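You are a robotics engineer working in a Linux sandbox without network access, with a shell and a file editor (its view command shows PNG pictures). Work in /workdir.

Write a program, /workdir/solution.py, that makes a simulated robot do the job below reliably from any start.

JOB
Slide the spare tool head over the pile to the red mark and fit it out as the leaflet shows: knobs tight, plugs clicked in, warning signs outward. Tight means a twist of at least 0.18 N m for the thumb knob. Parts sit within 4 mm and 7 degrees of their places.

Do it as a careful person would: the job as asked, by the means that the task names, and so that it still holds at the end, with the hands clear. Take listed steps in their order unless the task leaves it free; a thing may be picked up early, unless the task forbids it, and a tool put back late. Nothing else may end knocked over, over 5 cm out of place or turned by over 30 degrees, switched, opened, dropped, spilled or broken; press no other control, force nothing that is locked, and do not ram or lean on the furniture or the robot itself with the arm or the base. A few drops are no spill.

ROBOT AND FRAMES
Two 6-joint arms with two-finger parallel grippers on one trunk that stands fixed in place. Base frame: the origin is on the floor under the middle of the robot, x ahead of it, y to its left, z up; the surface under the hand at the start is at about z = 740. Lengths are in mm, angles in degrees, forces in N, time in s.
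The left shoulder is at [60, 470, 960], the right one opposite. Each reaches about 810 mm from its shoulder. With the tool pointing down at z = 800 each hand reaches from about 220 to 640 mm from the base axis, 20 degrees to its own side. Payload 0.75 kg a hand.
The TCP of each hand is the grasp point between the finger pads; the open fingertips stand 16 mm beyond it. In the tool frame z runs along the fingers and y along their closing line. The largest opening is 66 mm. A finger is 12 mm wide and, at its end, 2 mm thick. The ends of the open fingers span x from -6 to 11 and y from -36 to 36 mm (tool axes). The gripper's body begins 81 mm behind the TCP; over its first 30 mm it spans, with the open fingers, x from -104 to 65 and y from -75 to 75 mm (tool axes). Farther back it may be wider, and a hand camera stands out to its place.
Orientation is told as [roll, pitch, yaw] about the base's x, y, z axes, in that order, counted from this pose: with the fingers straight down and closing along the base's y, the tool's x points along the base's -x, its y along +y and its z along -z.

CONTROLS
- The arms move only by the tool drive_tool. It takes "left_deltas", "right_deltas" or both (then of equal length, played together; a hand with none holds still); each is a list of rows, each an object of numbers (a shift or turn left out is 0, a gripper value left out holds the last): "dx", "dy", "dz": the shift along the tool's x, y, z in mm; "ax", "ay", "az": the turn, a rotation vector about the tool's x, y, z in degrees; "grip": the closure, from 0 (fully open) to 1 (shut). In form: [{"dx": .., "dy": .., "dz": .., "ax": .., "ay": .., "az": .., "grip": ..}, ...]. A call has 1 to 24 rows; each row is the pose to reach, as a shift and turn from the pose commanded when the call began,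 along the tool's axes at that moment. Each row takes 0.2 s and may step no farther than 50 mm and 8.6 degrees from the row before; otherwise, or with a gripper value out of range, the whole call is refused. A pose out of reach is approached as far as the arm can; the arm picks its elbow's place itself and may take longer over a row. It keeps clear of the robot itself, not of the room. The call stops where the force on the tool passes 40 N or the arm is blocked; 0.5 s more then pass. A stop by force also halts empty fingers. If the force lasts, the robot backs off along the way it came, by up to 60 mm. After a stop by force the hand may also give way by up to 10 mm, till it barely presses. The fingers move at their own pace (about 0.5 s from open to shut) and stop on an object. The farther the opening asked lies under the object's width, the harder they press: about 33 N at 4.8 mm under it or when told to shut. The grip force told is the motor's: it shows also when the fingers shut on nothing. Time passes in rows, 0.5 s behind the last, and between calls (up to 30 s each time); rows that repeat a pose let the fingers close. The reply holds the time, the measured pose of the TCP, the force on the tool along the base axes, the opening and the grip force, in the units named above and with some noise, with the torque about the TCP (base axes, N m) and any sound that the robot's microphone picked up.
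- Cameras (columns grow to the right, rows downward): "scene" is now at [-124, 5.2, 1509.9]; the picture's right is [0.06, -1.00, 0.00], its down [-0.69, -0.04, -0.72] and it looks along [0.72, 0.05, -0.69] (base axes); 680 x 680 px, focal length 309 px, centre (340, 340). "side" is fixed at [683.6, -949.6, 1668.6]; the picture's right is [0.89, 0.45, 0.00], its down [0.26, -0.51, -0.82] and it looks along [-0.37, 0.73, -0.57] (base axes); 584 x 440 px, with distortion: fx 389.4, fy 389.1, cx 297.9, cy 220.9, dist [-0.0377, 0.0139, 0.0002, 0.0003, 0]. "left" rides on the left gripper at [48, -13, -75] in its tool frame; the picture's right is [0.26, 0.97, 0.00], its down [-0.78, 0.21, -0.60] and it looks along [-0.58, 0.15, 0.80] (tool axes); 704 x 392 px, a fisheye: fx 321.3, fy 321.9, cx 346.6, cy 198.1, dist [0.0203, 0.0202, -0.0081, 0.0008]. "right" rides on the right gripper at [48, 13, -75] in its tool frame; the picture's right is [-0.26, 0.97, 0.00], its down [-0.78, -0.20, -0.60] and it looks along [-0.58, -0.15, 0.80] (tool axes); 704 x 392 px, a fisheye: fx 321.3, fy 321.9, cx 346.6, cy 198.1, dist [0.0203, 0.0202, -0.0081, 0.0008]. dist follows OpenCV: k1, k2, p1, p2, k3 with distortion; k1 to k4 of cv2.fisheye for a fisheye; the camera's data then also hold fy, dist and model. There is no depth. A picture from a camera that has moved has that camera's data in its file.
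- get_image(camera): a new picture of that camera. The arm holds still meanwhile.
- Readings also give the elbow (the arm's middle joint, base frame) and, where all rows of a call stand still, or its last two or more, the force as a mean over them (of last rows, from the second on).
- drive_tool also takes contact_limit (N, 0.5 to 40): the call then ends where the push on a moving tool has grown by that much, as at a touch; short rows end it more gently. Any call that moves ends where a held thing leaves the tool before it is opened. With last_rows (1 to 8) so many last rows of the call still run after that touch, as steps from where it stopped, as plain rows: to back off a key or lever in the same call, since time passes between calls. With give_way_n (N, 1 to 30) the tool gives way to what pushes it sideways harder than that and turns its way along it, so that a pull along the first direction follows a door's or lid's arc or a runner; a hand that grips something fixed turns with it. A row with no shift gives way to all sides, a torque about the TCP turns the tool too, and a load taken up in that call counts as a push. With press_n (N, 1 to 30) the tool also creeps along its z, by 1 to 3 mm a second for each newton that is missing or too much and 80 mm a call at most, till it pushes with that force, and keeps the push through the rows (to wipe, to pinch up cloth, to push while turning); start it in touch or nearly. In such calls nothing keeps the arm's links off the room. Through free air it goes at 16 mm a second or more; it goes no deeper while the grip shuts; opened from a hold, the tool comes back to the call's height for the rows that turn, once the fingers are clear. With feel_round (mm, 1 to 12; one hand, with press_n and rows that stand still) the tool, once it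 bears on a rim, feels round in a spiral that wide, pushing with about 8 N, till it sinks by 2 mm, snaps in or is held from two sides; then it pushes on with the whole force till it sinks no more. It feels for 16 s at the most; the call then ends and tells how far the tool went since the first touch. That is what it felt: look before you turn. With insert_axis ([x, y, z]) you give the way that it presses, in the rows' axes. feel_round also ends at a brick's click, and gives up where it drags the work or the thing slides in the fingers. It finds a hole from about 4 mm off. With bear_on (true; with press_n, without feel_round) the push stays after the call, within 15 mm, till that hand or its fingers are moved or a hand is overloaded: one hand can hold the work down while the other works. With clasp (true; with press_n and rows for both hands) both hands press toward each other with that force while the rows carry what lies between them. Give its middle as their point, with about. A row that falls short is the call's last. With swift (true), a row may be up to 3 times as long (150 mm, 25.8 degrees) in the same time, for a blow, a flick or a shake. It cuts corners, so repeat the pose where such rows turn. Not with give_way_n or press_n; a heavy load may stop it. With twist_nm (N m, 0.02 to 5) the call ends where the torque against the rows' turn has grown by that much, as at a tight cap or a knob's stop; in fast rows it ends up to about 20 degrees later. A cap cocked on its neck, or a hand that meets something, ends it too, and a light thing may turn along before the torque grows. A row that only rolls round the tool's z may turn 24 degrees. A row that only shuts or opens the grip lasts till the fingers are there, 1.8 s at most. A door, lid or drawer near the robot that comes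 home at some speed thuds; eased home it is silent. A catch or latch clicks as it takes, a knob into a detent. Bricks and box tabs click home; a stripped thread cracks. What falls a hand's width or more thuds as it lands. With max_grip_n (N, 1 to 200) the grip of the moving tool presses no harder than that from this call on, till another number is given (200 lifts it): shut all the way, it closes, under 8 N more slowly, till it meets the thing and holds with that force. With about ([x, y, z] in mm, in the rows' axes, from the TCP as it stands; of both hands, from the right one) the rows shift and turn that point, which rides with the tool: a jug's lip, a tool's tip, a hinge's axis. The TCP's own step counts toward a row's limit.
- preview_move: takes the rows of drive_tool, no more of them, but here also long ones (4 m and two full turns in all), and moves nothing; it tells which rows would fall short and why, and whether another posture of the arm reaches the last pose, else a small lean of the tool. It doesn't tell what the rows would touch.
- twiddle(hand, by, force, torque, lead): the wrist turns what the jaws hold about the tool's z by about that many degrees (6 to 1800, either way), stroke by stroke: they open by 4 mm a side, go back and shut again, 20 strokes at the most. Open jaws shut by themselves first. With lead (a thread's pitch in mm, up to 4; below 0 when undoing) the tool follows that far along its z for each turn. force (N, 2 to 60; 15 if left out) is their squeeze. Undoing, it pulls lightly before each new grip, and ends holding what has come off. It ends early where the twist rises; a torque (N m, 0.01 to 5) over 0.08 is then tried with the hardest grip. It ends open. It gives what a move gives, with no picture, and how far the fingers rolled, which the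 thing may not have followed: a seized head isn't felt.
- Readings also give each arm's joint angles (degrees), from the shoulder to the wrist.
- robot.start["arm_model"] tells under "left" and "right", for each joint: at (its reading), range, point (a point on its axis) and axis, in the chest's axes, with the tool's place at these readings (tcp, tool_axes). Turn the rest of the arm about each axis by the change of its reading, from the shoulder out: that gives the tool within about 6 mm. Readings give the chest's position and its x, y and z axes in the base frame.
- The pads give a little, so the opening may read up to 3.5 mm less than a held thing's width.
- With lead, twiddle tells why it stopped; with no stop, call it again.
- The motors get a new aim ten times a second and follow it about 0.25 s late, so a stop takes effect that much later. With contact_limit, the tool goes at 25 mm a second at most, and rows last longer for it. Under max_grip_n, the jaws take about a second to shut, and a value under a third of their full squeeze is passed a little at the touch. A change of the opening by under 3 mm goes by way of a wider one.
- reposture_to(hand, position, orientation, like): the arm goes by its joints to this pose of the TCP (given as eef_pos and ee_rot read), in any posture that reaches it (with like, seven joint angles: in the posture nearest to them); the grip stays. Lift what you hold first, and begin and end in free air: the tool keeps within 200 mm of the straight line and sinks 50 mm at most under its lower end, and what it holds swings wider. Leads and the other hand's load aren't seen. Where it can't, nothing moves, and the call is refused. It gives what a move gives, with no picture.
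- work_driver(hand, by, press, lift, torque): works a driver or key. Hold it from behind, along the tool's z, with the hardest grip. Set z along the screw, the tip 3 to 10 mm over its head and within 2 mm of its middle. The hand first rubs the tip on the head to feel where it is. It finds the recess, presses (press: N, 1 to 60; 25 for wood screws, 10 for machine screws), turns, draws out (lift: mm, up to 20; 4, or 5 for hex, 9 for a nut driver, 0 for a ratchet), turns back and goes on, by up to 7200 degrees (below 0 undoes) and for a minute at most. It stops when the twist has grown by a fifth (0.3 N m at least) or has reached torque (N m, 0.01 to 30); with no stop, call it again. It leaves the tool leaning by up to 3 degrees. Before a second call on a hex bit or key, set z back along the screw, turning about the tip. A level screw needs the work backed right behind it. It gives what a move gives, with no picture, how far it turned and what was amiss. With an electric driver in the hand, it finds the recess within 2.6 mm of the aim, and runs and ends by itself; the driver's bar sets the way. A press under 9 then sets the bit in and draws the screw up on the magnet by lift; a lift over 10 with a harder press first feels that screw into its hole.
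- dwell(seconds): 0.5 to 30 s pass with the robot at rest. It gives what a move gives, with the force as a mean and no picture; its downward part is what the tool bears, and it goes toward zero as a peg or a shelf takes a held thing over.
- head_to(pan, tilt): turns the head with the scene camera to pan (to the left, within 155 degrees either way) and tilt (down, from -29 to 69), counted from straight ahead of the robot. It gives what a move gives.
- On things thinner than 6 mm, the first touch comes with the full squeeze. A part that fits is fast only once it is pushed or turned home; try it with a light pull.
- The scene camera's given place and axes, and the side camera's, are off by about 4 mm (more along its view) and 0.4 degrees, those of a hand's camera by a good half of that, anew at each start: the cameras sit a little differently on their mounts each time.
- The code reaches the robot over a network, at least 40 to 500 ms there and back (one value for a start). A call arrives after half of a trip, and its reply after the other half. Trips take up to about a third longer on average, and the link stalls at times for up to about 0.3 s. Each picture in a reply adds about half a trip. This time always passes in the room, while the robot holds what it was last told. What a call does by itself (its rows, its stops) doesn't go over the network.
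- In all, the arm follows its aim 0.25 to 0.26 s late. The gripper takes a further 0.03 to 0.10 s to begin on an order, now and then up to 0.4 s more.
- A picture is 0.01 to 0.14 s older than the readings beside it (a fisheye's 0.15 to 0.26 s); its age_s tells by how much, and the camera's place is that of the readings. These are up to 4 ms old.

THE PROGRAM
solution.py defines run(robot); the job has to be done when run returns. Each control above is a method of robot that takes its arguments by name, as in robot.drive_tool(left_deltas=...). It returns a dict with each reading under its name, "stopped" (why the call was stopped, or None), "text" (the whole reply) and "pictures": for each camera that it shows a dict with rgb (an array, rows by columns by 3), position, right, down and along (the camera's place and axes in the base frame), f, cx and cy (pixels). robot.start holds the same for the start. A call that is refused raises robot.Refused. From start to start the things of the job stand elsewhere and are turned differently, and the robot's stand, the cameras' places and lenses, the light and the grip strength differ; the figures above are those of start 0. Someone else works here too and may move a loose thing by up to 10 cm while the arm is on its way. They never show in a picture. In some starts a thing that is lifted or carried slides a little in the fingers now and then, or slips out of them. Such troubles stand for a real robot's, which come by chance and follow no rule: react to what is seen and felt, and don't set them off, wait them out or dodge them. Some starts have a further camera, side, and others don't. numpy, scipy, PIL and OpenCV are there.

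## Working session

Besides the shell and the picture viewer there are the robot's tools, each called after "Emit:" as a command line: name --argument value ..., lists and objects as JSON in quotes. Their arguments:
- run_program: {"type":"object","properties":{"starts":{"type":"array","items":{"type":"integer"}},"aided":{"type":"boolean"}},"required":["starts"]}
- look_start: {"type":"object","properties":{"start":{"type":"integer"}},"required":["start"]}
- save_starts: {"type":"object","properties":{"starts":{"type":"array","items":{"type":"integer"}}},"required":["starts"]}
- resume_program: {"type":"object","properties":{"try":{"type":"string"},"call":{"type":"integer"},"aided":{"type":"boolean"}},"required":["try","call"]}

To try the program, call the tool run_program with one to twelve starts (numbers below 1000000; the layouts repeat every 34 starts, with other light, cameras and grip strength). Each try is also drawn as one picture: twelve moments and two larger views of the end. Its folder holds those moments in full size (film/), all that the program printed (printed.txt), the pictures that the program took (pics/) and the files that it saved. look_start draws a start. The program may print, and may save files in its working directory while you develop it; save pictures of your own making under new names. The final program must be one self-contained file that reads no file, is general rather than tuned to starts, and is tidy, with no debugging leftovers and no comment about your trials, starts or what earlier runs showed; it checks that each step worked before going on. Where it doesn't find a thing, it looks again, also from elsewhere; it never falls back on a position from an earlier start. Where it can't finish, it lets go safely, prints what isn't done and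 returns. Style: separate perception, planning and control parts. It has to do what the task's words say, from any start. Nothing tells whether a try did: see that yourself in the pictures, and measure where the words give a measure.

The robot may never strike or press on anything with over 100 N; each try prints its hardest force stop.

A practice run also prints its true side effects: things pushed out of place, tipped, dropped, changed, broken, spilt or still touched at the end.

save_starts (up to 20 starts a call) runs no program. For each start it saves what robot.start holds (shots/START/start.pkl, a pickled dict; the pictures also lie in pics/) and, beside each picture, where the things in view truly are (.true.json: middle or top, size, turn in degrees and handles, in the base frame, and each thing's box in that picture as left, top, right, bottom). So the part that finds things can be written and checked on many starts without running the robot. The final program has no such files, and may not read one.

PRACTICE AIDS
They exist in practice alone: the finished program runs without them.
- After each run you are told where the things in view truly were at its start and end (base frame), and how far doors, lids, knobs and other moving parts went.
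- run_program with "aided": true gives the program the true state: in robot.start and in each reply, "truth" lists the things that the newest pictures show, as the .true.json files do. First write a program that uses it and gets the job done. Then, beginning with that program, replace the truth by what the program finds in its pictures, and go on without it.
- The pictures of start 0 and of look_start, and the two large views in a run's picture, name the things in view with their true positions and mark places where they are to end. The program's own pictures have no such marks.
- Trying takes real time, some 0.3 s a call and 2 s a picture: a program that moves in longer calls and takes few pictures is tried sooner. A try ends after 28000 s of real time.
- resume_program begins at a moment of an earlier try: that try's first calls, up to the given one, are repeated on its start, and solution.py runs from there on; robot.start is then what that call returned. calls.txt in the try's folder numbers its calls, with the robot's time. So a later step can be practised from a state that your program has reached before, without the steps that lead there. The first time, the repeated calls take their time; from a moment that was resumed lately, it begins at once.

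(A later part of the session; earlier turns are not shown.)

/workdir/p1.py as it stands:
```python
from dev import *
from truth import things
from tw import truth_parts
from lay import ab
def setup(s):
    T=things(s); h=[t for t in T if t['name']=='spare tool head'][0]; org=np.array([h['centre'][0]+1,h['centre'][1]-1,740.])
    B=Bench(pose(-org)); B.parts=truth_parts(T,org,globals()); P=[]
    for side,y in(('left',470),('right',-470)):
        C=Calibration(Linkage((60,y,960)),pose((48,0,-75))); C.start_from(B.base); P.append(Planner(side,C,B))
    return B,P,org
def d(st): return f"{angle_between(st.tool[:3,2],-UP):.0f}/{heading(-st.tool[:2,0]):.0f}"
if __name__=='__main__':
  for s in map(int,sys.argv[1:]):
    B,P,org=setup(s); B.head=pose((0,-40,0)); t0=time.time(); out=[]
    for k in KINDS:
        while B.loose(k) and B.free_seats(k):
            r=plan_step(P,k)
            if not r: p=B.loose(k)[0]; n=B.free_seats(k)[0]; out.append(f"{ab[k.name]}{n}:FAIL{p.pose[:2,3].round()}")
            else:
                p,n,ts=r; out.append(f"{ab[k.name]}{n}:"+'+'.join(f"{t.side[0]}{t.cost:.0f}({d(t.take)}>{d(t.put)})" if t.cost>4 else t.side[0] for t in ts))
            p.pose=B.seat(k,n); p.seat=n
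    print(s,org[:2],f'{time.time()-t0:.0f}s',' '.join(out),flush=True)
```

```bash
cd /workdir; cat z2.py; cat h1.py | head -30
```

```text
from h1 import *
print(len(FINGER_SKIN),len(PALM_SKINS['left']),len(GUARD.body.points),len(GUARD.grasps))
for s in map(int,sys.argv[1:]):
    a,x,y=HARD[s][0]; B,P,org,p=scene(s,a,x,y); t0=time.time()
    g,ts,sw=plan_sweep(P,p)
    print(s,a,f'{time.time()-t0:.0f}s','ahead',[ab[q.kind.name] for q in ahead_in_lane(B,p,sw.side)],'+'.join(f'{t.side[0]}{t.cost:.0f}(g{t.grasp},{d(t.take)}>{d(t.put)} at {t.place[:2,3].round()} yaw {heading(t.place[:3,0]):.0f})' for t in ts))
    hold=inverse(GUARD.grasps[ts[-1].grasp]); A,T,c=sw.path(hold); n=len(sw.marks); pl=sw.planner
    print('  floors',sw.floor[-8:].round(1),'site',GUARD.sites[ts[-1].grasp])
    for t,h in list(zip(T,A[::-1]))[::2]:
        e=apply(t@hold,[(0,-45*np.sign(inverse(hold)[1,3]),z) for z in (0,47)]); f=t[:3,1]*outward(sw.side)
        print('  ',e.round().ravel(),f'face {heading(f):.0f} tilt {np.degrees(np.arcsin(f[2])):.0f} lean {angle_between(t[:3,2],-UP):.0f} az {heading(t[:3,2]):.0f} tip',apply(t,(2.5,0,15)).round(),'room',np.round(pl.room(t,4,B.things(g,p),apply(hold,GUARD.skin)),1),'str',round(pl.linkage.stretch(pl.calibration.flange(h))))
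from p1 import *
from scipy.optimize import minimize
HARD={0:[('ss',144,-178),('bn',158,105)],1:[('ls',200,188)],2:[('fs',125,159)],4:[('fs',119,69)],7:[('ss',124,-145),('tk',159,-215),('fs',156,144)],11:[('bn',140,99)],12:[('fs',123,39),('vv',150,192)],14:[('bn',129,125)],16:[('ss',13,-234)],17:[('ss',159,-310)],19:[('ss',122,-196)]}
LF=pickle.load(open('/workdir/leaflets.pkl','rb'))
def true_leaflet(s,org): return LF.get(s,pose((195,-100,0),rot_z(-3)))
def scene(s,a,x,y):
    B,P,org=setup(s); B.head=pose((0,-40,0)); B.leaflet=LEAFLET,true_leaflet(s,org)
    p=min((p for p in B.parts if ab[p.kind.name]==a),key=lambda p:norm(p.pose[:2,3]-(x,y)))
    for step in STEPS:
        if p.kind in step: break
        for k in step:
            for q in B.loose(k): n=B.free_seats(k)[0]; q.pose=B.seat(k,n); q.seat=n
    return B,P,org,p
if __name__=='__main__':
  for s,L in HARD.items():
    for a,x,y in L:
        B,P,org,p=scene(s,a,x,y)
        print(s,a,org[:2],p.pose[:3,3],'yaw',round(heading(p.pose[:3,0])),'D',[round(norm((p.middle-q.calibration.shoulder)[:2])) for q in P],'az',[round(heading(p.middle-q.calibration.shoulder)) for q in P],'leaflet',B.leaflet[1][:2,3],round(heading(B.leaflet[1][:3,0])))
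```

```bash
cd /workdir && ls && wc -l src/*
```

```text
__pycache__
a.txt
b.txt
ba0.pkl
ba0.py
build.py
c1.py
crop.py
dev.py
e1.py
e2.py
e3.py
e4.py
e5.py
ed.py
ed1.py
ed2.py
ed3.py
ed4.py
ed5.py
em.py
em2.py
em3.py
fb.json
fb.py
fix1.pkl
fix2.py
fix3.pkl
fix3.py
fix4.pkl
fix4.py
fixfit.py
fr.pkl
fr.py
fr2.py
h0.py
h1.py
h2.py
h2a.txt
h2b.txt
h3.py
j1.py
j2.py
j3.py
j4.py
j5.py
j6.py
j7.py
k1.py
k2.py
k3.py
k4.py
k5.py
lay.py
leaflets.pkl
lg.py
m1.py
m_a.txt
m_b.txt
mkviews.py
mont.py
p1.py
p2.py
p3.py
partfit.py
partfit2.py
pb.json
pb.py
pba.py
pics
plot.py
pnp7.pkl
pnp7b.pkl
runs
s1.py
s1a.txt
s2.py
s4.py
s5.py
s6.py
shots
solution.py
src
src_033
st.py
start0
sv.py
t1.py
t2.py
t3.py
t4.py
t5.py
truth.py
tw.py
v
views.pkl
vis.py
xarm.py
xlib.py
z1.py
z2.py
zoom.py
    19 src/00_head.py
   252 src/10_geometry.py
    76 src/15_linkage.py
    56 src/20_models.py
    72 src/22_fixture.py
   161 src/24_parts.py
   102 src/30_bench.py
   232 src/40_camera.py
   137 src/42_calibration.py
    83 src/44_parts_seen.py
   179 src/46_search.py
   399 src/50_planning.py
   115 src/52_sweeping.py
   201 src/60_arm.py
   373 src/70_hand.py
   288 src/80_job.py
  2745 total
```

```bash
cd /workdir && cat src/70_hand.py src/80_job.py
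```

```text
# =============================================================================
# Control: a hand that looks, takes, carries and fits parts
# =============================================================================

SEEN = 0.35                 # the least share of a part's edges that a picture has to bear out
BITING, TIGHT = 0.2, 0.29   # N m that the wrist reads, its own friction included, as a knob seats and once it is tight
SEARCH = [0 * UP] * 2 + [radius * rot_z(angle)[:, 0] for radius, count in ((1.0, 6), (2.0, 9))
                         for angle in np.arange(count) * 360 / count]


class Lost(Trouble):
    """A part is not where it was believed."""

    def __init__(self, part, how):
        super().__init__(f"the {part.kind.name} {how}")
        self.part = part


class Hand(Arm):
    """An arm with its camera and planner, and the part that it holds.

    A place is given as a function that tells its pose, since seats ride with the head.
    """

    def __init__(self, robot, side, bench):
        super().__init__(robot, side)
        self.bench, self.planner = bench, Planner(side, self.calibration, bench)
        self.part, self.hold = None, None       # the held part and its pose in the tool's frame
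        self.grasp, self.held_width = 0, 0.0

    # -- looking and moving about ------------------------------------------------

    def look(self):
        """Take a picture, and learn from the fixture in it where the hand and the head truly are."""
        self._follow()
        view, bench = self.picture(), self.bench
        start, doubt = view.pose, self.calibration.doubt(self.joints)
        view.fit = fit_camera(view, bench.fixture(), bench.part_things(), doubt)
        shift = head_shift(view, bench.head, bench.things()[1:])
        if shift:
            bench.move_head(shift)
            view.pose = start
            view.fit = fit_camera(view, bench.fixture(), bench.part_things(), doubt)
        if view.fit:
            self.calibration.learn(self.joints, view.pose, view.fit.covariance)
            self.drift = view.pose @ inverse(self.calibration.camera(self.joints))
        return view

    def _follow(self):
        if self.part:
            self.part.pose = self.tool @ self.hold

    def drive(self, aims, **options):
        done = super().drive(aims, **options)
        self._follow()
        if self.part and self.width < self.held_width - min(3.0, 0.6 * self.held_width):
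            part, self.part = self.part, None
            raise Lost(part, f"slipped out of the {self.side} hand")
        return done

    def go(self, goal):
        """Travel to a pose by a clear way."""
        if self.adrift:
            self.anchor(self.tool)
        load = apply(self.hold, self.part.kind.skin) if self.part else None
        route = self.planner.route(self.tool, goal, self.width, self.bench.things(self.part), load)
        if norm(goal[:3, 3] - self.tool[:3, 3]) > 60:
            self.drift = np.eye(4)
        if not self.travel(route, pace=25 if self.part else 45):
            raise Trouble(f"the {self.side} hand was stopped on its way")

    @property
    def rest(self):
        return self.bench.base @ pose((330, self.outward * 500, 1060), leaning(self.outward * 5, 10))

    def park(self):
        if norm(self.tool[:3, 3] - self.rest[:3, 3]) > 40:
            self.go(self.rest)

    def back_off(self, stance):
        """Let go without strain, and draw the open hand away."""
        self.press(0 * UP, 2)
        self.part = None
        self.set_opening(stance.opening)
        self.line(shifted(self.tool, stance.way_out))

    # -- the head ------------------------------------------------------------------

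    def slide(self, stance):
        """Take the head's red handle and move it along its rails to the mark."""
        self.set_opening(stance.opening)
        self.go(stance.outside)
        self.look()
        handle = apply(stance.tool, PINCH)
        handle[1] = apply(self.bench.head, HANDLE)[1]
        self.line(shifted(stance.tool, handle - apply(stance.tool, PINCH)))
        self.settle(handle, PINCH, vec(1, 1, 3))
        self.set_opening(0, 20)
        start = apply(self.tool, PINCH)
        self.settle(start + (0, self.bench.head_miss, 0), PINCH, vec(3, 0.4, 3))
        self.bench.move_head((apply(self.tool, PINCH) - start)[1])
        self.back_off(stance)
        self.look()

    # -- taking ----------------------------------------------------------------------

    def take(self, part, transfer):
        """Pinch the part and lift it."""
        kind, stance = part.kind, transfer.take
        self.set_opening(stance.opening)
        self.go(stance.outside)
        grasp, width = inverse(part.pose) @ stance.tool, kind.widths[transfer.grasp]
        self._sight(part, 3.0)
        self.line(part.pose @ grasp)
        try:
            self._sight(part, 1.5)
            self.settle(apply(part.pose @ grasp, PINCH), PINCH, vec(0.7, 0.7, 1.2))
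            before, depth = inverse(self.tool) @ part.pose, self.bench.depth(kind, part.pose)
            low = self.tool
            self._pinch(width + 0.6, stance.width + 4, depth)
            if not max(1.0, width - 4) < self.width < stance.width + 4:
                raise Lost(part, "was missed by the fingers")
            self.part, self.hold = part, centred(before, kind, transfer.grasp)
            self.grasp, self.held_width = transfer.grasp, min(self.width, width - 1)
            if not self._rise(low[2, 3] + max(LIFT, depth + 18)):
                self.line(low)
                raise Lost(part, "is stuck")
        except Trouble:
            self.back_off(stance)
            raise
        turned = norm(twist_between(before, self.hold)[3:]) > 5
        self.watch_hold(*[before, blend(before, self.hold, 0.5)] * turned)

    def _pinch(self, square, widest, depth):
        """Shut the fingers. A part that is askew to them is raised off the ground first, to turn to the pads."""
        self.set_opening(0, 5)
        if square < self.width < widest:
            self.glide((3 + max(0.0, depth)) * UP)
            for squeeze in (8, 12, 18):
                self.set_opening(0, squeeze)
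        self.set_opening(0, 200)

    def _rise(self, height):
        """Lift the hand, making up for the sag under its load. False if it is held down."""
        self.glide((height - self.tool[2, 3]) * UP)
        if self.tool[2, 3] < height - 8:
            self.glide(min(15.0, height - self.tool[2, 3]) * UP)
        return self.tool[2, 3] > height - 14

    def _sight(self, part, doubt):
        """See where the part is now, unless something hides it from here."""
        where, fit = fit_standing(self.look(), part, self.bench.things(part), doubt)
        if fit.count >= 15:
            if fit.support < SEEN:
                raise Lost(part, "is not where it was")
            part.pose = where

    def watch_hold(self, *guesses):
        """See how the part lies between the fingers."""
        view, things = self.look(), self.bench.things(self.part)
        hold, fit = max((fit_held(view, self.part.kind, guess, things) for guess in (self.hold, *guesses)),
                        key=lambda pair: pair[1].support)
        if fit.support > SEEN:
            self.hold = hold
        self._follow()

    # -- putting ---------------------------------------------------------------------

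    def bring(self, place, tool, height):
        """Carry the part till it hangs straight, at a height over its place. False if it will not."""
        kind = self.part.kind
        for _ in range(5):
            goal = shifted(holding(kind, place(), self.hold, tool), height * UP)
            miss = twist_between(self.tool, goal)
            if (angle_between(goal[:3, 2], tool[:3, 2]) > 25 or self.planner.strain(goal, 1.1) == np.inf
                    or min(self.planner.room(goal, self.width, self.bench.things(self.part))) < 1):
                return False
            if norm(miss[:3]) > 30:
                self.go(goal)
            elif norm(miss[3:]) > 1.2:
                self.line(goal)
            else:
                return True
            self.watch_hold()
        return norm(miss[3:]) < 2.5

    def tip_miss(self, place):
        """Where the held part's tip is, from where it is to end."""
        tip = self.part.kind.tip
        return apply(self.tool @ self.hold, tip) - apply(place(), tip)

    def shift_tip(self, place, offset, pace=5):
        self.glide(offset - self.tip_miss(place), apply(self.hold, self.part.kind.tip), pace)

    def settle_tip(self, place, offset, slack=0.35):
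        tip = self.part.kind.tip
        self.settle(apply(place(), tip) + offset, apply(self.hold, tip), vec(slack, slack, 1.2))

    def stand(self, spot, stance):
        """Stand or lay the part on the table. At the last it slides in a slack grip, which strains nothing."""
        part = self.part
        if not self.bring(lambda: spot, stance.tool, 12):
            self.go(shifted(stance.tool, 20 * UP))
            self.watch_hold()
        for height in (4.5, 1.7):
            lowest = apply(part.pose, part.kind.skin)[:, 2].min()
            self.settle(apply(self.tool, PINCH) + (height - lowest) * UP, PINCH, vec(3, 3, 0.8))
        self.set_opening(0, 2)
        self.glide(-3.5 * UP, pace=1.5)
        self.back_off(stance)
        if spot[2, 2] > 0.9:
            part.pose = pose(part.pose[:3, 3] * (1, 1, 0), aligning(part.pose[:3, 2], UP) @ part.pose[:3, :3])
        else:
            part.pose = self.bench.settled(part.kind, part.pose, 0)

    def put_away(self):
        """Raise the held part clear of the head, and put it on the table."""
        self.line(shifted(self.tool, np.clip(PLATE_TOP + 25 - self.part.pose[2, 3], 15, 90) * UP))
        self.watch_hold()
        rest = plan_rest(self.planner, self.part, self.grasp)
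        if rest is None:
            raise Trouble(f"there is no room to put the {self.part.kind.name} down")
        self.stand(*rest)

    def _enter(self, place, stance):
        """Set the part's tip into its hole, or onto its stud. Returns the offset that did it.

        The hold is judged beforehand, where the tip does not merge with the hole's wall.
        """
        kind = self.part.kind
        depth, high = min(5.0, kind.entry - kind.short + 1), kind.entry + 11

        def before():
            return shifted(place() @ kind.slant, kind.lead_in)

        for attempt, aside in enumerate(SEARCH):
            if attempt:
                self.shift_tip(place, high * UP + kind.lead_in + aside)
                self.watch_hold()
            if not self.bring(before, stance.tool, high):
                raise Trouble(f"the {kind.name} has slid too far in the fingers")
            over = (kind.entry + 3) * UP + aside
            self.settle_tip(place, over)
            self.look()
            self.settle_tip(place, over)
            self.shift_tip(place, (kind.entry - depth) * UP + aside, pace=2.5)
            self.watch_hold()
            if self.tip_miss(place)[2] < kind.entry - depth / 2:
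                return self.tip_miss(place) * (1, 1, 0)
            self.shift_tip(place, over + UP)
        raise Trouble(f"the {kind.name} did not go in")

    def fit(self, seat, stance):
        """Put the held part into one of its seats on the head, and let it go."""
        part, kind = self.part, self.part.kind

        def place():
            return self.bench.seat(kind, seat)

        try:
            self._insert(place, stance)
        except Lost:
            if norm((part.pose - place())[:2, 3]) > 6:      # else it may have slid into its seat
                raise
        self.back_off(stance)
        part.pose, part.seat, part.fast = shifted(place(), THREAD * UP * (kind is KNOB)), seat, self.clicked

    def _insert(self, place, stance):
        kind = self.part.kind
        for _ in range(3):
            self.clicked = False
            aside = self._enter(place, stance)
            if self._push_home(place, aside):
                return
            self.shift_tip(place, (kind.entry + 11) * UP + aside)
            self.watch_hold()
        raise Trouble(f"the {kind.name} did not go home")

    def _push_home(self, place, aside):
        """Lower the part that has entered. True once it has clicked in, or is deep enough to be let go."""
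        kind = self.part.kind
        while self.tip_miss(place)[2] > kind.short + 1.5 and not self.clicked:
            height = self.tip_miss(place)[2]
            self.shift_tip(place, max(kind.short, height - 15) * UP + aside)
            if self.tip_miss(place)[2] > height - 1:
                break
        if not kind.clicks:
            return self.tip_miss(place)[2] < kind.short + 4
        for force in (6, 12, 18, 24):
            if not self.clicked:
                self.press(-force * UP)
        return self.clicked

    def square(self, separator, stance):
        """Push a separator's web flat against the plate's edge, which turns it straight."""
        self.set_opening(2)
        self.go(stance.outside)
        self.look()
        self.line(stance.tool)
        self.settle(apply(stance.tool, PINCH), PINCH, vec(2, 1, 1.5))
        x, _, z = apply(inverse(separator.pose) @ self.tool, finger_skins(self.width)).T
        self.glide(vec(WEB_FLUSH - x[z < SEPARATOR.height].max(), 0, 0), pace=2.5)
        self.press(vec(3, 0, 0))
        self.line(stance.tool)
        self.line(stance.outside)

    def sweep(self, plan):
        """Draw the held guard along the lane behind the frame."""
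        for _ in range(2):
            way_in, way_out, cost = plan.path(self.hold)
            if cost == np.inf:
                raise Trouble("the sucker guard has slid too far in the fingers")
            self.go(way_in[0])
            self.watch_hold()
        self.travel(way_in, pace=12)
        self.look()
        self.travel(way_out, pace=3)

    # -- tightening ------------------------------------------------------------------

    def tighten(self, knob, stroke):
        """Turn a knob down its stud, stroke by stroke, till it takes the twist."""
        planned, middle = knob.pose[:3, 3].copy(), len(stroke.tools) // 2

        def path():
            return pose(knob.pose[:3, 3] - planned) @ stroke.tools

        self.set_opening(stroke.OPENING)
        self.go(shifted(path()[middle], 25 * UP))
        self.look()
        self.line(path()[middle])
        try:
            self.travel(path()[middle::-1], swift=True)
            for _ in range(3 + int(3000 / stroke.sweep)):
                self._sight_knob(knob)
                knob.fast = self._stroke(knob, path(), stroke)
                self.set_opening(stroke.OPENING)
                if knob.fast:
                    return
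                self.travel(path()[::-1], swift=True)
            raise Trouble("a thumb knob did not come tight")
        finally:
            self.set_opening(stroke.OPENING)
            self.line(shifted(self.tool, 30 * UP))

    def _sight_knob(self, knob):
        where, fit = fit_seated(self.look(), knob, self.bench.things(knob))
        height = where[2, 3] - self.bench.seat(KNOB, knob.seat)[2, 3]
        if fit.support > SEEN and -1.5 < height < THREAD + 3:
            knob.pose[2, 3] = where[2, 3]

    def _stroke(self, knob, tools, stroke):
        """Grip the knob and turn it along the poses. True once the twist is that of a tight knob."""
        axis = PINCH * (0, 0, 1)
        self.settle(apply(tools[0], axis), axis, vec(0.6, 0.6, 1.2))
        self.set_opening(0, 200)
        if abs(self.width - KNOB.widths[0]) > 4.5:
            raise Lost(knob, "is not on its stud")
        room = max(0.0, knob.pose[2, 3] - self.bench.seat(KNOB, knob.seat)[2, 3])
        sinks = np.minimum(np.arange(len(tools)) * stroke.STEP / 360 * KNOB_PITCH, room)
        knob.pose[2, 3] -= sinks[-1]
        helix = [shifted(tool, -sink * UP) for tool, sink in zip(tools, sinks)]
        twists, done = [], 1
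        while done < len(helix):
            count = 1 if twists else 3 if room - sinks[done] < 1.3 else 16
            self.travel(helix[done:done + count], force=-2 * UP)
            done += count
            twists = twists + [self.twist] if self.twist > BITING and room < 3.5 else []
            if len(twists) > 1 and np.mean(twists[-2:]) > TIGHT + 0.06 or len(twists) > 3 and np.mean(twists) > TIGHT:
                return True
        return False


# =============================================================================
# Control: the job
# =============================================================================

class Job:
    """Goes through the leaflet's steps with both hands, one hand at a time."""

    # For a hand's calibration: a point of the head (y outward), azimuth aside, lean and distance.
    GAZES = [((0, 0, 100), 0, 5, 260), ((-20, 90, 100), 35, 0, 220), ((0, -40, 100), -35, 20, 200),
             ((-20, 60, 100), -40, -10, 240), ((10, 0, 100), 40, 25, 170), ((-30, 40, 100), 0, -5, 170)]

    def __init__(self, robot):
        self.bench = Bench(np.eye(4))
        self.hands = {side: Hand(robot, side, self.bench) for side in SIDES}
        self.planners = [hand.planner for hand in self.hands.values()]
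        self.busy = None            # the hand that is away from its rest
        self.unsure = []            # the parts that have to be looked for anew
        self.lookouts, self.cells = {}, None

    def use(self, side):
        hand = self.hands[side]
        if self.busy not in (None, hand):
            self.busy.park()
        self.busy = hand
        return hand

    # -- finding things --------------------------------------------------------------

    def locate(self):
        """Find the fixture; from then on all poses are in its frame."""
        for hand in self.hands.values():
            hand.anchor(hand.rest)
        for yaw, side in itertools.product((0, -15, 15), self.hands):
            hand = self.hands[side]
            for y, azimuth in ((250, -35), (150, -35), (300, -10), (150, 0), (50, -30)):
                hand.calibration.start_from(np.eye(4))
                hand.travel([pose((380, hand.outward * y, 1040), leaning(hand.outward * azimuth, 0))])
                if find_fixture(hand.picture(), hand.calibration, hand.joints, yaw):
                    self.bench.base, self.busy = hand.calibration.stand, hand
                    return
            hand.calibration.start_from(np.eye(4))
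            hand.travel([hand.rest])
        raise Trouble("the spare tool head was not found")

    def calibrate(self, hand):
        """Look at the head from several sides, to learn the arm's errors. Returns the views."""
        views, calibration = [], hand.calibration
        for target, aside, lean, distance in self.GAZES:
            for more in (0, 10, 20):
                tool = hand.planner.gaze(vec(*target) * (1, hand.outward, 1), aside * hand.outward,
                                         lean + more, distance)
                if hand.planner.can_hover(tool):
                    hand.go(tool)
                    views.append(hand.look())
                    hand.drift = np.eye(4)
                    break
        if sum(view.fit is not None for view in views) < 3:
            raise Trouble(f"the {hand.side} camera did not make out the head")
        calibration.seen_mount = calibration.mount
        for _ in range(2):
            for view in views:
                view.mount = calibration.seen_mount
            changes = [twist_between(calibration.mount, fit_mount(view)[0]) for view in views]
            calibration.seen_mount = nudged(calibration.mount, np.median(changes, 0), calibration.mount[:3, 3])
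        self.bench.base = calibration.stand
        self.lookouts[hand.side] = Lookouts(hand.planner, views[-1], self.cells)
        return views

    def overlook(self, side, wishes):
        """Take the view that shows most of the wished cells, and lessen the wishes by it."""
        lookouts = self.lookouts[side]
        number, _ = lookouts.best(wishes)
        hand = self.use(side)
        hand.set_opening(OPENING)
        hand.go(lookouts.tools[number])
        lookouts.used(number)
        wishes *= 1 - 0.6 * lookouts.shown[number]
        return hand.look()

    def survey(self):
        """Calibrate each hand, overlook the table with it, and find the leaflet and all parts."""
        cells = self.bench.ground(25).reshape(-1, 3) + 20 * UP
        self.cells = cells[(apply(inverse(self.bench.base), cells)[:, 0] < 810)
                           & (LEAFLET.distance(cells - (220, -80, 0)) > 0)]
        survey, wishes = Survey(self.bench), np.ones(len(self.cells), np.float32)
        for side in sorted(SIDES, key=lambda side: side != self.busy.side):
            if self.hands[side] is not self.busy:
                self.hands[side].calibration.start_from(self.bench.base)
            for view in self.calibrate(self.use(side)):
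                survey.add(view)
            for _ in range(7):
                survey.add(self.overlook(side, wishes))
        leaflet = survey.leaflet()
        if leaflet is not None:
            self.bench.leaflet = LEAFLET, leaflet
        self.search(survey, wishes)

    def search(self, survey, wishes):
        """Find the parts that are missing, with more and more views."""
        bench = self.bench
        for effort in range(7):
            for lying, kind in itertools.product((False, True) if effort else (False,), KINDS[::-1]):
                if survey.views and bench.missing(kind):
                    least = Survey.SURE - 0.025 * effort if lying else Survey.LIKELY
                    known = bench.things() + [bench.leaflet]
                    found = survey.find(kind, bench.missing(kind), known, lying, least, in_shade=effort > 1)
                    bench.parts += [Part(kind, where) for where in found]
            if not any(map(bench.missing, KINDS)):
                return
            merits = {side: self.lookouts[side].best(wishes)[1] for side in SIDES}
            merits[self.busy.side] *= 1.3
            for _ in range(3):
                survey.add(self.overlook(max(merits, key=merits.get), wishes))

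    def search_again(self, parts):
        """Forget where some parts were, and look for them, first of all near the first."""
        self.bench.parts = [part for part in self.bench.parts if part not in parts]
        for lookouts in self.lookouts.values():
            lookouts.forget()
        near, count = parts[0].middle, len(self.bench.parts)
        self.search(Survey(self.bench, near), np.float32(0.02 + closeness(self.cells, near, 90)))
        for found, part in itertools.product(self.bench.parts[count:], parts):
            if found.kind is part.kind and norm(found.middle - part.middle) < 8:
                found.mishaps = part.mishaps

    # -- checking --------------------------------------------------------------------

    def gazes(self, target):
        """Views of a point of the head from the front, with the nearer hand."""
        side = min(SIDES, key=lambda side: norm(self.hands[side].calibration.shoulder - target))
        hand = self.use(side)
        hand.set_opening(OPENING)
        ahead = heading(target - hand.calibration.shoulder)
        for aside, lean in ((-ahead, 25), (0, 15), (-ahead / 2, 35), (-1.5 * ahead, 15)):
            tool = hand.planner.gaze(target, aside, lean, 190)
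            if hand.planner.can_hover(tool):
                hand.go(tool)
                yield hand.look()

    def check(self, part, hand=None):
        """See that a part sits in its seat, and return its twist from there.

        A hand that is there already looks first. A part that sits badly counts as loose again.
        """
        tip, seen = pose(part.kind.tip), (SEEN, None)
        for view in itertools.chain([hand.look()] if hand else [], self.gazes(part.middle)):
            where, fit = fit_seated(view, part, self.bench.things(part))
            if fit.support > SEEN and fit.count > 40:
                miss = twist_between(part.pose @ tip, where @ tip)
                if norm(miss[:3]) < 2.8 and norm(miss[3:5]) < 6 and part.fast >= part.kind.clicks:
                    return miss
                seen = max(seen, (fit.support, where), key=lambda pair: pair[0])
        if seen[1] is None:
            raise Lost(part, "is not in its seat")
        part.pose, part.seat, part.fast = seen[1], None, False
        raise Trouble(f"the {part.kind.name} sits badly")

    def square(self, separator, skew):
        for _ in range(3):
            transfer = plan_squaring(self.planners, separator)
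            if abs(skew) < 2.5 or transfer.cost == np.inf:
                return
            hand = self.use(transfer.side)
            hand.square(separator, transfer.take)
            skew = self.check(separator, hand)[5]

    # -- the steps -------------------------------------------------------------------

    def slide_head(self, slack):
        for _ in range(4):
            if abs(self.bench.head_miss) <= slack:
                return
            transfer = plan_slide(self.planners, self.bench.head_miss)
            if transfer.cost == np.inf:
                break
            self.use(transfer.side).slide(transfer.take)
        raise Trouble("the head does not stand at the mark")

    @contextlib.contextmanager
    def handling(self, part, transfer):
        """The hand that has taken the part. Trouble counts against its grasp."""
        hand = self.use(transfer.side)
        try:
            hand.take(part, transfer)
            yield hand
        except Trouble:
            part.mishaps[hand.side][transfer.grasp] += 1
            raise

    def relay(self, part, transfer):
        with self.handling(part, transfer) as hand:
            hand.stand(transfer.place, transfer.put)

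    def deliver(self, part, seat, transfers):
        """Make the first of the transfers: onto the table, or else into the seat."""
        if len(transfers) > 1:
            return self.relay(part, transfers[0])
        with self.handling(part, transfers[0]) as hand:
            hand.fit(seat, transfers[0].put)
            miss = self.check(part, hand)
            if part.kind is SEPARATOR:
                self.square(part, miss[5])

    def fetch(self, part, guard, transfers, sweep):
        """Do the next thing toward sweeping a part out from behind the frame with the guard."""
        ahead = ahead_in_lane(self.bench, part, sweep.side)
        for other in ahead:
            transfer = Delivery(self.planners, other).aside()
            if transfer.cost < np.inf:
                return self.relay(other, transfer)
        if len(transfers) > 1:
            return self.relay(guard, transfers[0])
        with self.handling(guard, transfers[0]) as hand:
            hand.sweep(sweep)
            self.unsure += [part, *ahead]
            part.pose = shifted(part.pose, (0, (guard.middle - part.middle)[1] + 30 * hand.outward, 0))
            hand.put_away()

    def advance(self, kind):
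        """Do the next thing for the parts of a kind. False when there is nothing more to be done."""
        if self.busy.part:
            self.busy.put_away()
        if self.unsure:
            parts, self.unsure = self.unsure, []
            self.search_again(parts)
        slack = [part for part in self.bench.parts if part.kind is KNOB and part.seat is not None and not part.fast]
        if slack:
            stroke = plan_stroke(self.planners, slack[0])
            if stroke.cost < np.inf:
                self.use(stroke.side).tighten(slack[0], stroke)
            return stroke.cost < np.inf
        self.slide_head(2.5)
        if plan := plan_step(self.planners, kind):
            self.deliver(*plan)
            return True
        for part in self.bench.loose(kind):
            if plan := plan_sweep(self.planners, part):
                self.fetch(part, *plan)
                return True
        return False

    def fit_all(self, kind):
        for _ in range(26):
            try:
                if not self.advance(kind):
                    return
            except Trouble as trouble:
                print(f"Trying again: {trouble}.")
                self.unsure += [trouble.part] if isinstance(trouble, Lost) else []

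    def undone(self, kinds=KINDS):
        """What is still to be done, in words."""
        left = [f"{len(self.bench.free_seats(kind))} x {kind.name} not fitted"
                for kind in kinds if self.bench.free_seats(kind)]
        return left + [f"a {part.kind.name} is not fast" for part in self.bench.parts
                       if part.kind in kinds and part.seat is not None and not part.fast
                       and (part.kind is KNOB or part.kind.clicks)]

    def work(self):
        self.locate()
        self.survey()
        self.slide_head(1.5)
        for step in STEPS:
            for kind in step:
                self.fit_all(kind)
            if self.undone(step):
                break
        self.slide_head(1.8)

    def withdraw(self):
        """Put down what is still held, and draw the hand clear of the work."""
        if self.busy:
            if self.busy.part:
                self.busy.put_away()
            self.busy.park()


def run(robot):
    job = Job(robot)
    for stage in (job.work, job.withdraw):
        try:
            stage()
        except (Trouble, robot.Refused) as trouble:
            print(f"Stopped: {trouble}.")
    undone = ["the head is not at the mark"] * bool(abs(job.bench.head_miss) > 3) + job.undone()
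    print("Not done: " + "; ".join(undone) + "." if undone else "The head stands at the mark and is fitted out.")
```

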